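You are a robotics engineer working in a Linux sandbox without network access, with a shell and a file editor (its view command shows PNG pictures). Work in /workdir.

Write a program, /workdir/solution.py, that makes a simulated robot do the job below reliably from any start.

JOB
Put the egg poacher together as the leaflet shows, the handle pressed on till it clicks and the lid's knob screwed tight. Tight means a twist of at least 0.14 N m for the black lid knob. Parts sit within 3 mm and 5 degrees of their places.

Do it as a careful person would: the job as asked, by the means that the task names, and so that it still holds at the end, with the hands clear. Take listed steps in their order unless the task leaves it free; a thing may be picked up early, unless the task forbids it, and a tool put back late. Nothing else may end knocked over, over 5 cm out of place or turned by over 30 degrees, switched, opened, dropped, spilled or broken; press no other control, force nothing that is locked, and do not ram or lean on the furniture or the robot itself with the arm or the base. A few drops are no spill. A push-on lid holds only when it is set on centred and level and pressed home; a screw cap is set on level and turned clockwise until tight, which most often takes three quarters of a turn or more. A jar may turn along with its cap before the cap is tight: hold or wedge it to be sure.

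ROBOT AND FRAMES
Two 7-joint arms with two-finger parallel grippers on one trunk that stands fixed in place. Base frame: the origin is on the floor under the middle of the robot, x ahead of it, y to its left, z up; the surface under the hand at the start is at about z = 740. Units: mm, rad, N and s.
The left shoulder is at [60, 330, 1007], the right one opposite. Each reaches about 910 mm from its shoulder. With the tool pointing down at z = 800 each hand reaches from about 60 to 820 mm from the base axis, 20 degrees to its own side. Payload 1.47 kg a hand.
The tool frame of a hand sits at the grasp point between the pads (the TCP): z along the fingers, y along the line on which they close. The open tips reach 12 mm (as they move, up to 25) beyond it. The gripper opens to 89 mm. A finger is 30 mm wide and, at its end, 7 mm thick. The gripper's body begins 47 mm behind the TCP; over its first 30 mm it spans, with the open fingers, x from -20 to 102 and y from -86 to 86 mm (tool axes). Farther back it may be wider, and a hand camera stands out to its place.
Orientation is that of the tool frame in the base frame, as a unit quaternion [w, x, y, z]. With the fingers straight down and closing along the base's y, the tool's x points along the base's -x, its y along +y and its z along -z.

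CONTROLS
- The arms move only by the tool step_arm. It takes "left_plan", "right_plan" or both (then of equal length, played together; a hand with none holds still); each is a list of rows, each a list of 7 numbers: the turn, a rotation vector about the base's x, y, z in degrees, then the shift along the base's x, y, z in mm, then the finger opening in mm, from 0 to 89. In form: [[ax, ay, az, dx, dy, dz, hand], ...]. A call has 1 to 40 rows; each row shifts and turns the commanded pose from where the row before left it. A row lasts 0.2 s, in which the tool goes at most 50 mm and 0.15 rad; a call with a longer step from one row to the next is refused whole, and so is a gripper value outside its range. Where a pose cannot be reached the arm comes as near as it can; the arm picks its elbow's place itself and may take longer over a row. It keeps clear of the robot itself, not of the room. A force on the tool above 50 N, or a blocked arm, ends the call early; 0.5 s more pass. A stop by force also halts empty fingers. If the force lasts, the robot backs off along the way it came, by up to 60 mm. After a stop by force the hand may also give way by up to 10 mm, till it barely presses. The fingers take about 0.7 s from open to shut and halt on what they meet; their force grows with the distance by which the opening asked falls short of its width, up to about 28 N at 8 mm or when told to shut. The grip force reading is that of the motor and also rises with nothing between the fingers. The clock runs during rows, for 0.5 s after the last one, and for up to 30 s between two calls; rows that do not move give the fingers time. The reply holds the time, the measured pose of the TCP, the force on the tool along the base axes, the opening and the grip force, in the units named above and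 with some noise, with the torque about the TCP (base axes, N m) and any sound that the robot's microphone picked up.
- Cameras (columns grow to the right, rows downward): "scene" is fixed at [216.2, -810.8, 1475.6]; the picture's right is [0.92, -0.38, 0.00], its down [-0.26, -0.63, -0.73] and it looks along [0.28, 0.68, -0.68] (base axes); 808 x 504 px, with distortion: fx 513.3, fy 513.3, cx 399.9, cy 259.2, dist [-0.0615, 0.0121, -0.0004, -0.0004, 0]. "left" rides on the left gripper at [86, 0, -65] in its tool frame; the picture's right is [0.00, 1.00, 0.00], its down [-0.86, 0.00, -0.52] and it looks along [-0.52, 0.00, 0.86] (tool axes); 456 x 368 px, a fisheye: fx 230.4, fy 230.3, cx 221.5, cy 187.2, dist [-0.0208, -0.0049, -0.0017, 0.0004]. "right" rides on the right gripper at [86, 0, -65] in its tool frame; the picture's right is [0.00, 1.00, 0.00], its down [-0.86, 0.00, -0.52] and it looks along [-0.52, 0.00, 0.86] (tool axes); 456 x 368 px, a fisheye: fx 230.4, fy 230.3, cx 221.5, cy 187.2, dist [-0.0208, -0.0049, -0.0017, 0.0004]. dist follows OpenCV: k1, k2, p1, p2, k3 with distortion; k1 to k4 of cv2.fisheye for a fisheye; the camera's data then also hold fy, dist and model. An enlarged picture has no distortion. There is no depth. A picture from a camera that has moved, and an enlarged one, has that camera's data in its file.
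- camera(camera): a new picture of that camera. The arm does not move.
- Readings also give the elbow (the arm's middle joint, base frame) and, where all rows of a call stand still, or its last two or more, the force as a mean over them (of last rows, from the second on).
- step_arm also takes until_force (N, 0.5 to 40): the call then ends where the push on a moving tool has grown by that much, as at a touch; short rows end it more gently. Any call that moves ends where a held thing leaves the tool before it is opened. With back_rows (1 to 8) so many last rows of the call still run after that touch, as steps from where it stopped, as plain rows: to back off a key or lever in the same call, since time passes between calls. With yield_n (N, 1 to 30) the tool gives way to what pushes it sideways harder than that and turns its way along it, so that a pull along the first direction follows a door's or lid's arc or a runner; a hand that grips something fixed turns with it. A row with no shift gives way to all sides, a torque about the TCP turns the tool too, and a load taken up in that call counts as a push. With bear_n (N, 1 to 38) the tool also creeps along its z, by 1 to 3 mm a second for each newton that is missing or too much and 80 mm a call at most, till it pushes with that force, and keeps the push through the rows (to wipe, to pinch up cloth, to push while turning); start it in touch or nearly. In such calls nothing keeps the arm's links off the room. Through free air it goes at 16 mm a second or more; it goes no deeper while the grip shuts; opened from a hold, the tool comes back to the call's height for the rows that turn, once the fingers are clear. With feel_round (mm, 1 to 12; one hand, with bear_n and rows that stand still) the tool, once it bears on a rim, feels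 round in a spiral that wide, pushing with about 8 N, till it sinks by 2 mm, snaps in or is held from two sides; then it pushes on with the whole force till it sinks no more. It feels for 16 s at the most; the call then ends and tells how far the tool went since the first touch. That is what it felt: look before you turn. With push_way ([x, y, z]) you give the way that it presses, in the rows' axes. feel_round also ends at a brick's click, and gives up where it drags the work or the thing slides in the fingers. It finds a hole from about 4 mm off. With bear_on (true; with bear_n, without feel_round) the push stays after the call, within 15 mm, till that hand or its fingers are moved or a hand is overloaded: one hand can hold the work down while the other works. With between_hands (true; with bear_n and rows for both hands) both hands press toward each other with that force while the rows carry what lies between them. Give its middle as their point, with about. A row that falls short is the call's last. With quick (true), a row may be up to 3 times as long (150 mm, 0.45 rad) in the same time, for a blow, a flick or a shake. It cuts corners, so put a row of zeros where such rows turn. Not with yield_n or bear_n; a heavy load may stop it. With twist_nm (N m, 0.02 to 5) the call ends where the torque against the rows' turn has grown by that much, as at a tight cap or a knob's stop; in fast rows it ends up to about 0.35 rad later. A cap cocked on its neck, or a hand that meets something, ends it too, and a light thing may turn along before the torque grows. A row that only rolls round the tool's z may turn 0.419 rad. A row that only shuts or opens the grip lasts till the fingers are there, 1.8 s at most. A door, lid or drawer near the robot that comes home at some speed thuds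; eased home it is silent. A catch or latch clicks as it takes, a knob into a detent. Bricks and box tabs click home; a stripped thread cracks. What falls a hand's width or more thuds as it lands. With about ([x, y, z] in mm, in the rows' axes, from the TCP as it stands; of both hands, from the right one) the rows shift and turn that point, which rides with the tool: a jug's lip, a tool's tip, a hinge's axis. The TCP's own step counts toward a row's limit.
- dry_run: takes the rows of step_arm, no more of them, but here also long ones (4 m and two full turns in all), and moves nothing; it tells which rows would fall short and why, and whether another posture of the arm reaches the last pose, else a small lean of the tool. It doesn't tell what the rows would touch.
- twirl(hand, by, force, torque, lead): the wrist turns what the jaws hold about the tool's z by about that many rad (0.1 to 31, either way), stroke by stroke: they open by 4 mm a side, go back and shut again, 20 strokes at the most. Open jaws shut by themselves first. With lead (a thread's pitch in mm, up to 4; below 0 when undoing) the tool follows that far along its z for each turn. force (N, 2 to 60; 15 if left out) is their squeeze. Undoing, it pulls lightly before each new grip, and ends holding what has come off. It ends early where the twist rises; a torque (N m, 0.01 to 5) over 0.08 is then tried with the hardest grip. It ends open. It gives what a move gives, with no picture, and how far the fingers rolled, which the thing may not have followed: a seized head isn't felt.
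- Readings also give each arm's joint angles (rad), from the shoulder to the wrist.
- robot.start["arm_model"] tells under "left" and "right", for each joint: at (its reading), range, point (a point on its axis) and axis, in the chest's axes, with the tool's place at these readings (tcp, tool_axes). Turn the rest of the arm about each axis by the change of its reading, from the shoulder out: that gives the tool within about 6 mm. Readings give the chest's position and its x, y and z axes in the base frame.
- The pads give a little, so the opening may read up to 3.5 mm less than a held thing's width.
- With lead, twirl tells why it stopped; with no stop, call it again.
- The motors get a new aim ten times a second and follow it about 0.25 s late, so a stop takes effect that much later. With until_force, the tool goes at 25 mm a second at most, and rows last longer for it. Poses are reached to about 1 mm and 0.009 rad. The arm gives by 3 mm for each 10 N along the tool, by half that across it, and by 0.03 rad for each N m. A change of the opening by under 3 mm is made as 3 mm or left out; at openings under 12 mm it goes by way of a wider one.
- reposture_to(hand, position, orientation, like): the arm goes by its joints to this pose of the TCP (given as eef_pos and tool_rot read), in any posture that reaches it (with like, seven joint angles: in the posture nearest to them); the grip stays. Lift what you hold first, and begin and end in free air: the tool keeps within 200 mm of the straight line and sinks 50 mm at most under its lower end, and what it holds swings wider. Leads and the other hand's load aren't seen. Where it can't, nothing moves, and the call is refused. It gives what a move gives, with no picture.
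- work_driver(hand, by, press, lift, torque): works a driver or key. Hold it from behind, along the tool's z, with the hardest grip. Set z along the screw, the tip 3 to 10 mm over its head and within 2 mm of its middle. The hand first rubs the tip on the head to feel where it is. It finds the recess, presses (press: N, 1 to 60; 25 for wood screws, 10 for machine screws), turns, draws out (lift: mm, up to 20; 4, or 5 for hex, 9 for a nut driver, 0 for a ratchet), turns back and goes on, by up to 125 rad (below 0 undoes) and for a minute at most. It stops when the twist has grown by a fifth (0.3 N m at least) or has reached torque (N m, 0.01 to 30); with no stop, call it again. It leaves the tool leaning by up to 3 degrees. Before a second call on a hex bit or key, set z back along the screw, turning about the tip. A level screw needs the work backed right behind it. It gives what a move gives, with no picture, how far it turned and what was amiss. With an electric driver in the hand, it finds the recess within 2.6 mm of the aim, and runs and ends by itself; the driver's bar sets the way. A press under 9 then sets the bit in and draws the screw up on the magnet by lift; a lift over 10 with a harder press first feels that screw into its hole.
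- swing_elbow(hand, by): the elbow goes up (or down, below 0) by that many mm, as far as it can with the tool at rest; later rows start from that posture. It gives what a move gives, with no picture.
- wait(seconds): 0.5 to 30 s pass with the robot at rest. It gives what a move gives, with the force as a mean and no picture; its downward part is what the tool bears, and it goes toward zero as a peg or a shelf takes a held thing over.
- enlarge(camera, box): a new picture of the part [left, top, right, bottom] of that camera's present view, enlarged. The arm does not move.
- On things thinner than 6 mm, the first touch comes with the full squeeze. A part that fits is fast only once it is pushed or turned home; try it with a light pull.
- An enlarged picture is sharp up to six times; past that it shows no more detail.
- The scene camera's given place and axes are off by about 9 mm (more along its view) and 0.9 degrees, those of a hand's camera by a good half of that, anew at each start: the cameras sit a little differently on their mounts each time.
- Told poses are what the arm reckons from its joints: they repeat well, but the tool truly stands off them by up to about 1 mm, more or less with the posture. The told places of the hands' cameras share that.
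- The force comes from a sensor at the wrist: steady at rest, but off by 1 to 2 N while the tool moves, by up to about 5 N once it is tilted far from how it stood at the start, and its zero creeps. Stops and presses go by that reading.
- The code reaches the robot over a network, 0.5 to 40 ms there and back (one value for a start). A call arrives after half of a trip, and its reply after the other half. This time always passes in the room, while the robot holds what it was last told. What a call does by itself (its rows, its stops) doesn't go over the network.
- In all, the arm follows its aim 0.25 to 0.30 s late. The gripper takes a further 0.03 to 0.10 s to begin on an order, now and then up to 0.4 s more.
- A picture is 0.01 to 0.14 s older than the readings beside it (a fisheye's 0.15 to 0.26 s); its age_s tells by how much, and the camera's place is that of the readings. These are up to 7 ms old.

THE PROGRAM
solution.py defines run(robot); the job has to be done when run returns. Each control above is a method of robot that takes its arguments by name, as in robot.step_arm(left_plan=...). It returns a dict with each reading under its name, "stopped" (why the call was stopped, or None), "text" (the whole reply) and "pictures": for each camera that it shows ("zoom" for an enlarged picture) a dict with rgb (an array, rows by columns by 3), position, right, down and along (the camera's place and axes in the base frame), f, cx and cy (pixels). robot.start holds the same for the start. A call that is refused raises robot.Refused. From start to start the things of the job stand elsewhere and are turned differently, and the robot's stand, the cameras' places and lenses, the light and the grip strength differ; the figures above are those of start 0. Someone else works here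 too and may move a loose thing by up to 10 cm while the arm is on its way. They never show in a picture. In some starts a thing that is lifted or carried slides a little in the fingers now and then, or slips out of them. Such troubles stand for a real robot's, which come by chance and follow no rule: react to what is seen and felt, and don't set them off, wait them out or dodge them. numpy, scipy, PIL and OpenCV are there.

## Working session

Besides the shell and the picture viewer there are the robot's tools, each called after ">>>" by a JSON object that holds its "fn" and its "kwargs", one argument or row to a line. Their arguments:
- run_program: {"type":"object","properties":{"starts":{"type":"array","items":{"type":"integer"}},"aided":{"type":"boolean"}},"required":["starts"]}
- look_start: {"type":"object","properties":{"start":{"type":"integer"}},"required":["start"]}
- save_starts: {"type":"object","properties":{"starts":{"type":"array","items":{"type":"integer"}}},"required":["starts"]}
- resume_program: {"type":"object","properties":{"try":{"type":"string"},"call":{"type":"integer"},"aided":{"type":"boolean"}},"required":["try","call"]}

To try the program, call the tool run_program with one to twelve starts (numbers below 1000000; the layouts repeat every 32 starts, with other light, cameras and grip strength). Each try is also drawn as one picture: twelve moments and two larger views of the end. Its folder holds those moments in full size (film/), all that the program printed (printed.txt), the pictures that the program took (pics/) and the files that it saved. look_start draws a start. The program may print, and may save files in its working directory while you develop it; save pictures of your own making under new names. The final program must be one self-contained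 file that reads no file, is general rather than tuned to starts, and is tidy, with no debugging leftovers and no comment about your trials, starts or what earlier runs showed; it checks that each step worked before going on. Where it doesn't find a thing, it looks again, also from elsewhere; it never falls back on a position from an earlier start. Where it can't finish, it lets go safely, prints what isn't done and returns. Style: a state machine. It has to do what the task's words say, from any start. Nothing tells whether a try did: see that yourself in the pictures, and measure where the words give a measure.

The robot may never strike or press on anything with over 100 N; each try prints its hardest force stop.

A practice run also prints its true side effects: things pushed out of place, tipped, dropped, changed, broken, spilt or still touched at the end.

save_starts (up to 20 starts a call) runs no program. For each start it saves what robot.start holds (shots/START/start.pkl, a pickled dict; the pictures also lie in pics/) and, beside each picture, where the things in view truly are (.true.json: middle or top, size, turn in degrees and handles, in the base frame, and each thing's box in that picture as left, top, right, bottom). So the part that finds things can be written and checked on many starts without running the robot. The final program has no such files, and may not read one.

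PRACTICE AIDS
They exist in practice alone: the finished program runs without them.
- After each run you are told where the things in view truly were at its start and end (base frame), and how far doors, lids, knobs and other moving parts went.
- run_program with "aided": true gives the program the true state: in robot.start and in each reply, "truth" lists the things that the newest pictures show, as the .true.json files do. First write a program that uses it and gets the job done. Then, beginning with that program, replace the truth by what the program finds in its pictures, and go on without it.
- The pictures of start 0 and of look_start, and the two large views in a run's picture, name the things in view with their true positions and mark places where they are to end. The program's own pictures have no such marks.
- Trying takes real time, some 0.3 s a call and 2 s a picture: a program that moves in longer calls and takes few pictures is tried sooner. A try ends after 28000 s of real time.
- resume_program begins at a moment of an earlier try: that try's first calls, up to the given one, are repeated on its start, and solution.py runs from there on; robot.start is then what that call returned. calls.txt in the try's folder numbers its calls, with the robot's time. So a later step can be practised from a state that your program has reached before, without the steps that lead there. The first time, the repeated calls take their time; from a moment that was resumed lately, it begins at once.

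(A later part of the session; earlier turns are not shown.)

```bash
cd /workdir; cat src/c_hand.py src/d_scene.py src/e_motion.py
```

```text
# ---------------------------------------------------------------------------------- hands

FINGERS_DOWN = np.diag([1.0, -1.0, -1.0, 1.0])
EYE_IN_TOOL = np.array([86.0, 0.0, -65.0])
UPPER_ARM, FOREARM, FOREARM_DROOP, WRIST_OFFSET, WRIST_BEHIND_TCP = 298, 351, 13, 76, 247
LONGEST_STRETCH, WIDEST_TWIST, ROW_TURN = 640, 162, 8


def tool_pose(position, facing, pitch=0):
    """Fingers down, the camera on the side of `facing`; pitch swings the fingers to that side."""
    return upright(*position, facing) @ FINGERS_DOWN @ pose_of(turn=(0, pitch, 0))


class Hand:
    """One arm with its gripper and camera."""

    def __init__(self, robot, name, readings):
        self.robot, self.name, self.readings = robot, name, readings
        self.side = 1 if name == "left" else -1
        self.shoulder = np.array([60, 330 * self.side, 1007])
        self.home = self.join([470, 370 * self.side, 1030, 0, 0, 0, 0])
        self.camera = Camera()
        self.asked_opening = 89
        self.load = None        # the part in the fingers
        self.held = None        # its pose in the tool frame
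        self.heard_snap = False

    def read(self, key):
        return np.array(self.readings[f"{self.name}_{key}"], float)

    @property
    def pose(self):
        w, x, y, z = self.read("tool_rot")
        pose = pose_of(self.read("eef_pos"))
        pose[:3, :3] = Rotation.from_quat([x, y, z, w]).as_matrix()
        return pose

    @property
    def opening(self):
        return float(self.read("opening"))

    def holds(self, width):
        """Whether the fingers squeeze a thing of about this width."""
        return self.read("grip_force") > 8 and abs(self.opening - width) < 5

    def lowest(self):
        """The height of the gripper's lowest point."""
        return apply(self.pose, gripper_points(round(self.opening)))[:, 2].min()

    # What the arm can reach.

    def to_wrist(self, tool):
        """The way from the shoulder to the point of the tool's axis that lies at the wrist."""
        return tool[:3, 3] - WRIST_BEHIND_TCP * tool[:3, 2] - self.shoulder

    def stretch(self, tool):
        """How far the arm has to stretch from the shoulder to the wrist."""
        way = self.to_wrist(tool)
        along = way @ tool[:3, 2]
        return np.hypot(along, np.linalg.norm(way - along * tool[:3, 2]) - WRIST_OFFSET)

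    def posture(self, tool):
        """How steeply the upper arm rises, and how far the tool is bent from the forearm."""
        way, stretch = self.to_wrist(tool), self.stretch(tool)
        ahead, aside, up = upright(yaw=bearing(way))[:3, :3].T @ tool[:3, 2]
        slope = np.arctan2(way[2] - WRIST_OFFSET * ahead, np.hypot(*way[:2]) + WRIST_OFFSET * up)
        at_shoulder, at_wrist = (np.arccos((near ** 2 + stretch ** 2 - far ** 2) / (2 * near * stretch))
                                 for near, far in ((UPPER_ARM, FOREARM), (FOREARM, UPPER_ARM)))
        bend = slope - at_wrist - np.arctan2(up, ahead) + abs(aside) / 2
        return np.degrees(slope + at_shoulder), np.degrees(bend) - FOREARM_DROOP

    def split(self, tool):
        """Position, lean and twist. The twist is zero midway between the last joint's stops."""
        axis = np.array([tool[1, 2], -tool[0, 2], 0])
        lean = axis / (np.linalg.norm(axis) + 1e-12) * tilt_of(tool)
        facing = yaw_of(pose_of(turn=-lean) @ tool)
        return np.array([*tool[:3, 3], *lean, wrap(facing - bearing(self.to_wrist(tool)))])

    def join(self, values):
        leaning = pose_of(values[:3], values[3:6])
        azimuth = bearing(self.to_wrist(leaning @ FINGERS_DOWN))
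        return leaning @ upright(yaw=azimuth + values[6]) @ FINGERS_DOWN

    def twist(self, tool):
        return self.split(tool)[6]

    def strain(self, tool):
        """The cost of a pose: zero at ease, infinite out of reach."""
        stretch = self.stretch(tool)
        if not 210 < stretch < LONGEST_STRETCH:
            return np.inf
        twist, (rise, bend) = abs(self.twist(tool)), self.posture(tool)
        if twist > WIDEST_TWIST or bend < 14:
            return np.inf
        return (max(0, stretch - 605) / 10 + max(0, twist - 120) / 15
                + max(0, 24 - bend) / 4 + max(0, rise - 100) / 8)

    def within_reach(self, tool):
        """The pose, drawn toward the shoulder as far as the arm's length asks."""
        while self.stretch(tool) > LONGEST_STRETCH:
            way = self.to_wrist(tool)
            tool = shifted(tool, *(-4 * way / np.linalg.norm(way)))
        return tool

    # Moves.

    def call(self, control, **arguments):
        """Runs a control. True if a touch or a twist that was asked for ended it."""
        reply = getattr(self.robot, control)(**arguments)
        self.readings.update(reply)
        self.heard_snap |= "snap" in str(reply.get("heard"))
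        if reply["stopped"] and "asked" not in reply["stopped"]:
            raise Trouble(reply["stopped"])
        return bool(reply["stopped"])

    def play(self, rows, **options):
        """Runs rows of turn and shift. True if a touch or a twist that was asked for ended them."""
        rows = [[*map(float, row), float(self.asked_opening)] for row in rows]
        return any(self.call("step_arm", **{f"{self.name}_plan": rows[first:first + 40]}, **options)
                   for first in range(0, len(rows), 40))

    def follow(self, poses, rest=0, **options):
        poses = [self.pose, *poses]
        rows = [[*turn_between(a, b), *(b[:3, 3] - a[:3, 3])] for a, b in zip(poses, poses[1:])]
        return self.play(rows + [[0] * 6] * rest, **options)

    def path(self, goals, speed):
        """The poses, one for each row, on straight legs through the goals."""
        here, poses = self.split(self.pose), []
        last_joint = self.side * np.degrees(self.read("joint angles")[6])
        here[6] = last_joint + wrap(here[6] - last_joint)
        for goal in goals:
            there = self.split(goal)
            there[6] = min(there[6], there[6] - 360, there[6] + 360,
                           key=lambda twist: abs(twist - here[6]) + 100 * max(0, abs(twist) - 172))
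            count = max(1, int(np.ceil(np.linalg.norm(there[:3] - here[:3]) / speed)))
            while True:
                leg = [self.join(values) for values in np.linspace(here, there, count + 1)]
                widest = max(apart(a, b)[1] for a, b in zip(leg, leg[1:]))
                if widest <= ROW_TURN:
                    break
                count = max(count + 1, int(count * widest / ROW_TURN))
            poses += [self.within_reach(pose) for pose in leg[1:-1]] + leg[-1:]
            here = there
        return poses

    def move(self, *goals, speed=35):
        """Moves through free air and comes to rest."""
        for _ in range(2):
            poses = self.path(goals, speed)
            for first in range(0, len(poses), 12):
                self.raise_elbow()
                self.follow(poses[first:first + 12], rest=2 if first + 12 >= len(poses) else 0)
            distance, angle = apart(self.pose, goals[-1])
            if distance < 2.5 and angle < 1.5:
                return
            goals = goals[-1:]
        raise Trouble(f"the {self.name} hand did not get to its goal")

    def settle(self, goal):
        """Moves to a goal that is near, more exactly."""
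        for _ in range(4):
            self.follow(self.path([goal], 10), rest=1)
            if apart(self.pose, goal)[0] < 0.3:
                return

    def raise_elbow(self):
        """Brings the elbow back up if it has wandered to the side, where the walls are."""
        elbow = (self.read("elbow") - self.shoulder)[:2]
        aside = abs(elbow @ heading(bearing(self.to_wrist(self.pose)) + 90))
        if aside > (35 if elbow[1] * self.side > 70 else 80):
            self.call("swing_elbow", hand=self.name, by=100)

    def lower(self, goal, beyond=0, force=4):
        """Sinks to the goal and beyond it, slowly at the end. True if it met something."""
        above = self.pose[2, 3] - goal[2, 3]
        heights = [*np.arange(above, 7, -4), *np.arange(min(above, 6), -beyond, -1), -beyond]
        return self.follow([shifted(goal, z=height) for height in heights], until_force=force)

    def rise(self, height, speed=10):
        self.follow(self.path([self.within_reach(shifted(self.pose, z=height))], speed))

    def grip(self, opening):
        if opening != self.asked_opening:
            self.asked_opening = opening
            self.play([[0] * 6])

    # Pictures.

    def view(self, picture):
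        return View(picture, self.camera, self.pose, self.opening)

    def look(self, points=None, margin=0):
        """A new picture; an enlarged one if the points with their margin fill a part of the view."""
        if points is not None:
            wide = self.view(self.lens())
            pixels = wide.pixels(points)
            pixels = pixels[(abs(pixels - wide.centre) < wide.centre).all(1)]
            pad = 6 + margin * wide.focal[0] / np.linalg.norm(points - wide.eye, axis=1).min()
            if len(pixels) and np.ptp(pixels, axis=0).max() + 2 * pad < 290:
                half = max(38, np.ptp(pixels, axis=0).max() / 2 + pad)
                middle = (pixels.min(0) + pixels.max(0)) / 2
                limit = np.array(wide.clear.shape[::-1]) - 1
                box = [*np.maximum(middle - half, 0), *np.minimum(middle + half, limit)]
                reply = self.robot.enlarge(camera=self.name, box=[int(edge) for edge in box])
                return self.view(reply["pictures"]["zoom"])
        return self.view(self.robot.camera(camera=self.name)["pictures"][self.name])

    def lens(self):
        """A picture like the first one, with the camera's place of now."""
        first = self.robot.start["pictures"][self.name]
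        right, down, along = [0, 1, 0], [-0.856, 0, -0.517], [-0.517, 0, 0.856]
        turn = self.pose[:3, :3]
        return {**first, "position": apply(self.pose, EYE_IN_TOOL),
                "right": turn @ right, "down": turn @ down, "along": turn @ along}


# ---------------------------------------------------------------------------------- scene

@dataclass(eq=False)
class Part:
    kind: Kind
    pose: np.ndarray
    doubtful: bool = False      # it may have fallen over, or lean on something

    @property
    def points(self):
        return apply(self.pose, self.kind.points)

    @property
    def middle(self):
        return self.points.min(0) / 2 + self.points.max(0) / 2

    @property
    def top(self):
        return max(start[2] for start, _, _ in self.blocks())

    @property
    def on_table(self):
        return self.pose[2, 3] < TABLE_Z + 10

    def blocks(self):
        slope = np.hypot(*self.pose[:2, 2])
        return [(*apply(self.pose, [(start, 0, top), (end, 0, top)]) + (0, 0, radius * slope), radius)
                for start, end, radius, top in self.kind.blocks]

    def gap(self, others):
        """The level distance to the nearest of other parts; below zero if one overhangs it."""
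        return min([beside(np.linspace(start, end, 12), block).min() - radius
                    for start, end, radius in self.blocks()
                    for other in others for block in other.blocks()], default=np.inf)


def beside(points, block):
    """The level distance from each point to a block's side."""
    start, end, radius = block
    way, offsets = (end - start)[:2], points[:, :2] - start[:2]
    share = np.clip(offsets @ way / max(way @ way, 1e-9), 0, 1)
    return np.linalg.norm(offsets - share[:, None] * way, axis=1) - radius


SEATS = {       # where the parts belong, in the pan's frame
    HANDLE: [upright(LUG_RADIUS, 0, BRACKET_TOP)],
    RACK: [upright(z=RACK_SEAT, yaw=yaw) for yaw in range(0, 360, 90)],
    CUP: [upright(*HOLE_CIRCLE * heading(yaw), CUP_SEAT, yaw) for yaw in HOLE_BEARINGS],
    LID: [upright(z=LID_SEAT, yaw=yaw) for yaw in range(0, 360, 30)],
    KNOB: [upright(z=LID_SEAT + LID_BOSS, yaw=yaw) for yaw in range(0, 360, 30)],
}


class Scene:
    """Where things are believed to be."""

    def __init__(self):
        self.corners = None     # of the table
        self.leaflet = None
        self.pan = None
        self.loose = []
        self.seated = []        # parts on the pan, posed in the pan's frame

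    def assembly(self):
        if self.pan is None:
            return []
        return [self.pan] + [Part(part.kind, self.pan.pose @ part.pose) for part in self.seated]

    def others(self, part):
        return [other for other in self.loose if other is not part]

    def obstacles(self, part):
        """What the fingers must keep off when they take the part."""
        return self.others(part) + (self.assembly() if part.on_table else [])

    def of(self, kind):
        return [part for part in self.loose if part.kind is kind]

    def unchecked(self):
        """The parts that lie on the pan but are not known to sit right."""
        return [part for part in self.loose if not part.on_table]

    def doubtful(self):
        return [part for part in self.loose if part.doubtful and part.kind is not HANDLE]

    def mounted(self, kind):
        return next(part for part in self.assembly() if part.kind is kind)

    def missing(self, kind):
        """How many parts of the kind are not on the pan yet."""
        return kind.count - sum(part.kind is kind for part in self.seated)

    def seats(self, kind):
        """The free places for a part of the kind."""
        return [self.pan.pose @ seat for seat in SEATS[kind] if not any(
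            part.kind is kind and apart(part.pose, seat)[0] < 20 for part in self.seated)]

    def nearest_seat(self, part):
        return min(self.seats(part.kind), key=lambda seat: sum(apart(seat, part.pose) * np.array([10, 1])))

    def seat(self, part):
        self.loose.remove(part)
        self.seated.append(Part(part.kind, inverse(self.pan.pose) @ part.pose))

    def handle_room(self):
        """The handle as it will stick out from the pan."""
        return Part(HANDLE, self.pan.pose @ SEATS[HANDLE][0])

    def inside_table(self, points):
        middle = self.corners.mean(0)
        sides = self.corners[1:3] - self.corners[0:2]
        lengths = np.linalg.norm(sides, axis=1)
        return (lengths / 2 - abs((points[:, :2] - middle) @ sides.T / lengths)).min(1)

    def from_walls(self, points):
        """Walls may stand at the table's far edge and at its sides."""
        if self.corners is None:
            return np.full(len(points), np.inf)
        ahead = np.maximum(points, [self.corners[:, 0].min() + 300, -np.inf, -np.inf])
        return self.inside_table(ahead) + 20

    def from_leaflet(self, points):
        if self.leaflet is None:
            return np.full(len(points), np.inf)
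        x, y, z = apply(inverse(self.leaflet), points).T
        c, s = heading(LEAFLET_LEAN)
        return np.max([abs(y) - LEAFLET_HALF, z * s - x * c, -x, z - LEAFLET_TOP], axis=0) - 6

    def clearance(self, points, parts=()):
        """How far the points stay from the parts, the leaflet and the walls."""
        gaps = [self.from_walls(points), self.from_leaflet(points)]
        gaps += [np.maximum(beside(points, block), points[:, 2] - block[0][2])
                 for part in parts for block in part.blocks()]
        return np.min(gaps)


# --------------------------------------------------------------------------------- travel

LOWEST_TRAVEL = TABLE_Z + 62


class Motion:
    """Takes one hand at a time over the table, clear of what stands on it."""

    def __init__(self, scene, hands):
        self.scene, self.hands = scene, hands

    def body(self, hand, tool):
        """Points on the hand and its load, with the tool at this pose."""
        points = gripper_points(round(hand.opening))
        if hand.load:
            points = np.vstack([points, Part(hand.load.kind, hand.held).points[::3]])
        return apply(tool, points)

    def room(self, hand, tool):
        points = self.body(hand, tool)
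        parts = self.scene.assembly() + self.scene.others(hand.load)
        return min(self.scene.clearance(points, parts), points[:, 2].min() - LOWEST_TRAVEL + 25)

    def lifted(self, hand, tool, height):
        return hand.within_reach(shifted(tool, z=max(0, height - self.body(hand, tool)[:, 2].min())))

    def cross(self, hand, goal):
        """Goes up, across and down, as low as is safe; by way of a nearer point if need be."""
        best = -np.inf, None
        for drawn_in, rise in product((0, 90, 180), (0, 25, 70, 100)):
            route = [self.lifted(hand, end, LOWEST_TRAVEL + rise) for end in (hand.pose, goal)]
            if drawn_in:
                route[1:1] = [shifted(end, x=-min(drawn_in, max(0, end[0, 3] - 480))) for end in route]
            across = hand.path(route, 30)[len(hand.path(route[:1], 30)):]
            room = min(self.room(hand, tool) for tool in across)
            if room > best[0] + 2:
                best = room, route
            if room > 18:
                break
        if best[0] < 0:
            raise Trouble(f"no free way for the {hand.name} hand")
        hand.move(*best[1], goal)

    def park(self, hand):
        if apart(hand.pose, hand.home)[0] > 5:
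            self.cross(hand, hand.home)

    def travel(self, hand, goal):
        for other in self.hands:
            if other is not hand:
                self.park(other)
        self.cross(hand, goal)
```

```bash
cd /workdir; cat src/f_eyes.py src/g_plan.py
```

```text
# --------------------------------------------------------------------------------- seeing

GOOD_FIT = 0.45
SLIDES = ((7, 0, 11, 0, 0, 0), (4, 0, 3, 0, 14, 0), (3, 0, 3, 0, 0, 14))    # ranges in the tool frame


def over_pan(kind):
    """A part's solids as they show over the pan, where only the lid's rim has green behind it."""
    if kind is LID:
        return LID.solids[:1]
    return [replace(solid, edge="any") if solid.edge in ("steel", "hole") else solid
            for solid in kind.solids]


def accept(part, fit, least=GOOD_FIT):
    part.doubtful = fit.quality < least
    if part.doubtful:
        raise Trouble(f"the {part.kind.name} is not where it was expected")
    part.pose = fit.pose


def fit_cup(view, pose, reach):
    pose = fit_standing([view], CUP.solids[:-1], pose, reach).pose
    return fit_standing([view], CUP.solids, find_tab(view, pose), 0, 3)


class Eyes:
    """Finds and measures things with the hands' cameras.

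    Each arm has small errors of its own, so the hand that will act is the one that measures.
    """

    def __init__(self, scene, hands, motion):
        self.scene, self.hands, self.motion = scene, hands, motion
        self.wide_views = []
        self.surveys = 0

    # The whole table.

    def survey(self):
        """Looks over the table with both hands, from other places each time."""
        dx, dy, dz = ((0, 0, 0), (-50, 30, -40), (20, -40, -30))[self.surveys % 3]
        self.surveys += 1
        self.wide_views = []
        for hand in self.hands:
            for x, y, z, twist in ((540, 330, 1080, -90), (620, 380, 1040, 0),
                                   (620, 100, 1040, 0), (510, 210, 1080, 75)):
                self.motion.travel(hand, hand.within_reach(hand.join(
                    [x + dx, (y + dy) * hand.side, z + dz, 0, 0, 0, twist * hand.side])))
                self.wide_views.append(hand.look())
        return self.map_table()

    def map_table(self):
        scene, table = self.scene, TableMap(self.wide_views)
        scene.corners = table.corners
        leaflet = table.find_leaflet()
        if leaflet is not None:
            scene.leaflet = leaflet
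        pose = table.find(PAN)
        if pose is None:
            raise Trouble("the pan is not found")
        scene.pan = Part(PAN, pose)
        for part in scene.assembly()[1:]:
            table.erase(part.points, 10)
        poses = [(kind, table.find(kind)) for kind in PARTS for _ in range(scene.missing(kind))]
        scene.loose = [Part(kind, pose) for kind, pose in poses if pose is not None]
        return table

    def search_pan(self, kind):
        """Looks in the pan for parts of a kind that are neither on the table nor known to be seated."""
        scene, hand = self.scene, self.nearest_hand(self.scene.pan)
        self.measure_pan(hand)
        for seat in scene.seats(kind)[:kind.count]:
            if len(scene.of(kind)) < scene.missing(kind):
                part = Part(kind, seat)
                with suppress(Trouble):
                    self.measure_seated(hand, part)
                    scene.loose.append(part)

    def calibrate(self, hand):
        """Learns how the camera sits, by looking at one large part from all round."""
        def poses(part):
            for twist, spot in ((135, (10, -25, 170)), (45, (40, 40, 180)), (0, (100, 0, 250)),
                                (-45, (30, -40, 170)), (-135, (10, 25, 170))):
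                facing = bearing(part.middle - hand.shoulder) + twist * hand.side
                above = (*part.pose[:2, 3], TABLE_Z + (50 if part.kind is PAN else 0))
                yield hand.within_reach(tool_pose(above, facing) @ pose_of(-np.array(spot)))

        def effort(part):
            distance = np.linalg.norm((part.middle - hand.shoulder)[:2])
            return abs(distance - 480) + (150 if part.kind is PAN else 0)

        part = min(self.scene.of(LID) + self.scene.of(RACK) + [self.scene.pan], key=effort)
        views = []
        for pose in poses(part):
            self.motion.travel(hand, pose)
            views.append(hand.look(part.points, 18))
        if calibrate(views, part.kind, part.pose) < 0.25:
            hand.camera.mount = np.eye(4)
            raise Trouble(f"the {part.kind.name} is not where it was expected")
        hand.camera.calibrated = True

    # Single parts.

    def nearest_hand(self, part):
        return min(self.hands, key=lambda hand: np.linalg.norm(part.middle - hand.shoulder))

    def look_down_on(self, hand, part, margin, aslant=0):
        """A picture of the part from above, or aslant by an angle, as nearly as the hand can manage."""
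        middle, size = part.middle, np.ptp(part.points, axis=0).max() / 2 + margin
        options = []
        for facing, pitch, extra in product(range(0, 360, 30), (0, 15, 30), (0, 30, 70)):
            distance = min(60 + 1.5 * size, 260) + extra + aslant
            slant = max(pitch + aslant, np.degrees(np.arctan(size / distance)) - 12)
            ray = pose_of(turn=(0, -slant, 0))[:3, 2]
            tool = tool_pose(middle, facing, pitch) @ pose_of(-EYE_IN_TOOL - distance * ray)
            turn = abs(hand.twist(tool) - hand.twist(hand.pose))
            askew = (slant - pitch) * (part.kind is CUP)
            options.append((hand.strain(tool) + turn / 150 + pitch / 30 + extra / 30 + askew, tool))
        tool = cheapest(options, lambda tool: 0 if self.motion.room(hand, tool) > 20 else np.inf)[1]
        if tool is None:
            raise Trouble(f"the {hand.name} hand can't get over the {part.kind.name}")
        self.motion.travel(hand, tool)
        return hand.look(part.points, margin)

    def inspect(self, hand, part):
        """Measures a part that is known only roughly."""
        view = self.look_down_on(hand, part, 15)
        if part.kind is CUP:
            fit = fit_cup(view, part.pose, 15)
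        else:
            poses = [part.pose]
            if part.kind is HANDLE:
                poses.append(part.pose @ upright(2 * HANDLE_MIDDLE, yaw=180))
            fit = best_fit(fit_standing([view], part.kind.solids, pose, 14, 6) for pose in poses)
        accept(part, fit)

    def inspect_doubtful(self, hand, part):
        """Finds out from two pictures whether a part stands, leans or has fallen over."""
        views = [self.look_down_on(hand, part, 30, aslant) for aslant in (0, 40)]
        if part.kind in FALLEN:
            fits = {kind: best_fit(fit_standing(views, kind.solids, upright(*part.pose[:3, 3], yaw), 20, 15)
                                   for yaw in range(0, 360, 30)) for kind in (part.kind, *FALLEN[part.kind])}
            part.kind = max(fits, key=lambda kind: fits[kind].quality)
            return accept(part, fits[part.kind], 0.6)
        guesses = [part.pose] + [part.pose @ leaning(part.kind, 10, way) for way in range(0, 360, 60)]
        accept(part, best_fit(fit_leaning(views, part.kind, pose) for pose in guesses))

    def look_past_load(self, hand, points=None, margin=0):
        view = hand.look(points, margin)
        if hand.load:
            view.hide(Part(hand.load.kind, hand.pose @ hand.held).points, 1.5)
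        return view

    def confirm(self, hand, part):
        """Measures the part again from just above it."""
        solids = part.kind.solids if part.on_table else over_pan(part.kind)
        turn = {CUP: 1, HANDLE: 3, RACK: 3}.get(part.kind, 0)
        view = self.look_past_load(hand, part.points, 8)
        accept(part, fit_standing([view], solids, part.pose, 6, turn))

    def pan_solids(self):
        """What shows of the pan: its rim or the lid's, and its bracket or the handle on that."""
        rim, *handle = PAN.solids
        for part in self.scene.seated:
            if part.kind is HANDLE:
                handle = [solid.moved(part.pose, 0) for solid in HANDLE.solids]
            if part.kind is LID:
                rim = replace(LID.solids[0].moved(part.pose, 1), opaque=True)
        return [rim, *handle]

    def measure_pan(self, hand):
        pan, solids = self.scene.pan, self.pan_solids()
        view = self.look_down_on(hand, Part(replace(PAN, solids=solids), pan.pose), 15)
        accept(pan, fit_standing([view], solids, pan.pose, 12, 4))

    def confirm_pan(self, hand):
        """Measures the pan again from just above it, if enough of it shows past the load."""
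        pan, view = self.scene.pan, self.look_past_load(hand)
        fit = likeliest(*(fit_standing([view], self.pan_solids(), pan.pose, reach, 0.3) for reach in (0, 5)))
        if fit.visible > 60:
            accept(pan, fit)

    def measure_lug(self, views):
        pan = self.scene.pan
        accept(pan, fit_standing(views, PAN.solids, pan.pose, 3, 0.5, upright(LUG_RADIUS, 0, LUG_TOP)))

    def measure_load(self, hand):
        """Finds how the part lies in the fingers. It has slid if that fits the picture clearly better."""
        part = hand.load
        part.pose = hand.pose @ hand.held
        view = hand.look(part.points, 12)
        solids = part.kind.solids if part.gap([self.scene.pan]) > -20 else over_pan(part.kind)
        pads = inverse(hand.held) @ pose_of((0, 0, 15))
        spin = {CUP: 1, RACK: 1, HANDLE: 0.2}.get(part.kind, 0)
        kept = fit_outline([view], solids, part.pose, (2, 0, 0, 0, 0, 0), (3, 0.5, 1, 0.5, 2, 1.5 * spin), pads)
        slid = [fit_outline([view], solids, part.pose, ranges, (8, 0.5, 8, 3, 8, 8 * spin), pads)
                for ranges in SLIDES if spin == 1 or not ranges[5]]
        accept(part, likeliest(kept, *slid), 0.35)
        hand.held = inverse(hand.pose) @ part.pose

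    def measure_seated(self, hand, part):
        """Measures a part that lies in or on the pan."""
        view = self.look_down_on(hand, part, 15)
        if part.kind is CUP:
            accept(part, fit_cup(view, part.pose, 5))
        elif part.kind is RACK:
            accept(self.scene.pan, fit_standing([view], self.pan_solids(), self.scene.pan.pose, 5, 1))
            accept(part, fit_standing([view], over_pan(RACK)[1:], part.pose, 5, 45))
        else:
            accept(part, fit_standing([view], over_pan(part.kind), part.pose, 12))


# ------------------------------------------------------------------------------- planning

def cheapest(options, extra):
    """The best of (cost, option) pairs, where extra(option) adds a cost that is slow to find."""
    best = np.inf, None
    for cost, option in sorted(options, key=lambda pair: pair[0]):
        if cost >= best[0]:
            break
        best = min(best, (cost + extra(option), option), key=lambda pair: pair[0])
    return best


def gap_between(points, others):
    return np.linalg.norm(points[:, None] - others, axis=2).min()


@dataclass(eq=False)
class Grip:
    """A way to hold a part."""
    hand: Hand
    kind: Kind
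    facing: float
    pitch: float
    along: float = 0    # from the part's origin, the way it faces
    skew: float = 0     # by which the closing fingers turn the part

    def __post_init__(self):
        kind, (c, s) = self.kind, heading(self.pitch)
        past = kind.grip_z - kind.tip_z
        height = max(kind.grip_z, kind.floor_z + past * c + 15 * abs(s))
        spot = self.along * heading(self.facing)
        self.tool = (tool_pose((*spot, height), self.facing, self.pitch)
                     @ pose_of((0, 0, past - fingertip(kind.width))))
        self.turn = upright(*spot, yaw=self.skew) @ upright(*-spot)
        self.opening = min(89, round(kind.opening + 0.9 * abs(self.skew)))

    def taking(self, pose):
        """The tool's pose for taking a part at this pose."""
        return pose @ self.turn @ self.tool


class Planner:
    """Chooses hands, grips and places that the arms reach with ease and that leave room."""

    def __init__(self, scene, hands):
        self.scene, self.hands = scene, hands

    def strain(self, hand, tool):
        return (hand.strain(tool) + hand.strain(shifted(tool, z=45))) / 2

    def crowding(self, tool, opening, obstacles):
        points = gripper_points(opening)
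        placed = apply(tool, points)
        room = min(self.scene.clearance(placed, obstacles), placed[points[:, 2] < -30, 2].min() - TABLE_Z - 10)
        return max(0, 14 - room) / 2 if room > 2 else np.inf

    def taking_costs(self, part, grips):
        options = []
        for grip in grips:
            tool = grip.taking(part.pose)
            cost = self.strain(grip.hand, tool)
            if cost < np.inf:
                cost += self.crowding(tool, grip.opening, self.scene.obstacles(part))
                turn = abs(grip.hand.twist(tool) - grip.hand.twist(grip.hand.pose))
                cost += abs(grip.pitch) / 10 + abs(grip.skew) / 4 + 10 * abs(tool[2, 1]) + turn / 400
                options.append((cost, grip))
        return [(cost, grip) for cost, grip in options if cost < np.inf]

    def direct(self, part):
        """The cost, and the grip and seat, for taking a part to the pan in one go."""
        kind = part.kind
        facings = (0, 180) if kind in (CUP, HANDLE) else range(0, 360, 20)
        grips = [Grip(hand, kind, facing, pitch)
                 for hand, facing, pitch in product(self.hands, facings, kind.pitches)]
        options = []
        for (cost, grip), seat in product(self.taking_costs(part, grips), self.scene.seats(kind)):
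            hand, tool = grip.hand, seat @ grip.tool
            turn = abs(hand.twist(tool) - hand.twist(grip.taking(part.pose)))
            tab_hard_to_see = kind is CUP and grip.facing == 0
            cost += self.strain(hand, tool) + abs(grip.pitch) / 8 + turn / 400 + tab_hard_to_see
            options.append((cost, (grip, seat)))
        return cheapest(options, lambda way: self.crowding(
            way[1] @ way[0].tool, way[0].opening, self.scene.others(part)))

    def free_places(self, part):
        """Poses on the bare table for the part, those that suit both arms first."""
        scene = self.scene
        others = scene.others(part) + scene.assembly() + [scene.handle_room()]
        spots = sorted(product(range(310, 700, 30), range(-480, 481, 30)),
                       key=lambda spot: np.hypot(spot[0] - 440, 0.6 * spot[1]))
        centre = upright(-HANDLE_MIDDLE if part.kind is HANDLE else 0)
        for spot in spots:
            trials = [Part(part.kind, upright(*spot, TABLE_Z, yaw) @ centre) for yaw in range(0, 360, 30)]
            poses = [trial.pose for trial in trials if trial.gap(others) > 30
                     and scene.inside_table(trial.points).min() > 25 and scene.clearance(trial.points) > 25]
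            if poses:
                yield poses

    def easiest_grips(self, part, holds):
        grips = [Grip(hand, part.kind, *hold) for hold in holds for hand in self.hands]
        return sorted(self.taking_costs(part, grips), key=lambda pair: pair[0])[:8]

    def relay(self, part):
        """The cost, and the grip and place, for moving a part to where it is easy to take."""
        kind = part.kind
        pitches = [pitch for pitch in (0, 10, -10, 20, -20, 30, 40, 50) if kind is not LID or pitch <= 20]
        if kind is HANDLE:
            holds = [(facing, pitch, along * heading(facing)[0], skew) for facing, pitch, along, skew
                     in product((0, 180), pitches, (0, 45, 90, 135), (0, 15, -15, 30, -30))]
        elif kind.tipping:
            holds = [(facing, pitch, 7 * np.sign(pitch), skew) for facing, pitch, skew
                     in product((0, 180), pitches, range(-45, 46, 15))]
        else:
            holds = product(range(0, 360, 15), pitches)
        return self.best_place(part, self.easiest_grips(part, holds))

    def righting(self, part):
        """The grip and place for tipping up a part that has fallen over, or None."""
        holds = [(180, pitch, 7 * np.sign(pitch), skew) for pitch, skew in product((-10, -20), (0, 15, -15))]
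        return self.best_place(part, self.easiest_grips(part, holds), leaning(part.kind, part.kind.tipping, 0))[1]

    def best_place(self, part, takes, tipped=np.eye(4)):
        """The cost, and the grip and place, for setting a part down with one of these grips."""
        obstacles = self.scene.others(part) + self.scene.assembly()

        def afterwards(way):
            grip, pose = way
            cost = self.crowding(pose @ grip.tool, grip.opening, obstacles)
            if cost < np.inf and not part.kind.tipping:
                was, part.pose = part.pose, pose
                cost += np.clip(self.direct(part)[0] - 3, 0, 50)
                part.pose = was
            return cost

        best = np.inf, None
        for rank, poses in zip(range(40), self.free_places(part)):
            if not takes or best[0] < takes[0][0] + 0.5 + rank / 10:
                break
            poses = [pose @ tipped for pose in poses]
            options = [(cost + self.strain(grip.hand, pose @ grip.tool)
                        + abs(grip.hand.twist(pose @ grip.tool)) / 400, (grip, pose))
                       for cost, grip in takes for pose in poses]
            options = sorted([option for option in options if option[0] < best[0]], key=lambda pair: pair[0])
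            best = min(best, cheapest(options[:4], afterwards), key=lambda pair: pair[0])
        return best

    def escape(self, part):
        """The shortest level shift that takes the part from under what overhangs it."""
        scene = self.scene
        if part.on_table:
            for distance in range(0, 130, 5):
                trials = [Part(part.kind, shifted(part.pose, *distance * heading(way)))
                          for way in range(0, 360, 20)]
                best = max(trials, key=lambda trial: min(trial.gap(scene.assembly()),
                                                         trial.gap(scene.others(part)) + 6))
                if best.gap(scene.assembly()) > 4:
                    return best.pose[:3, 3] - part.pose[:3, 3]
        return np.zeros(3)

    def press_poses(self):
        """Two hands with their poses: one holds the pan down, one presses on the handle's head."""
        pan = self.scene.pan.pose

        def options(hand, spots):
            for (rank, spot), facing, pitch in product(enumerate(spots), range(0, 360, 30), (0, 12, -12)):
                tool = (tool_pose(apply(pan, spot), yaw_of(pan) + facing, pitch)
                        @ pose_of((15 * np.sign(pitch), 0, -fingertip(0))))
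                cost = self.strain(hand, tool) + abs(pitch) / 5 + abs(hand.twist(tool)) / 300 + 0.7 * bool(rank)
                if cost < np.inf:
                    yield cost + self.crowding(tool, 0, self.scene.loose), hand, tool

        def nearness(pair):
            grippers = gap_between(*(apply(tool, gripper_points(0)[::2]) for _, tool in pair))
            arms = gap_between(*(np.linspace(hand.shoulder, hand.shoulder + hand.to_wrist(tool), 30)[:, :2]
                                 for hand, tool in pair))
            if grippers < 40 or arms < 90:
                return np.inf
            return max(0, 110 - grippers) / 10 + max(0, 160 - arms) / 10

        floor = [(-55, 0, PAN_FLOOR), (-35, 40, PAN_FLOOR), (-35, -40, PAN_FLOOR)]
        head = [(LUG_RADIUS, 0, BRACKET_TOP + HANDLE_TOP)]
        pairs = [(hold[0] + press[0], (hold[1:], press[1:]))
                 for holder, presser in (self.hands, self.hands[::-1])
                 for hold, press in product(options(holder, floor), options(presser, head))]
        pair = cheapest(pairs, nearness)[1]
        if pair is None:
            raise Trouble("the hands can't both reach the pan")
        return pair
```

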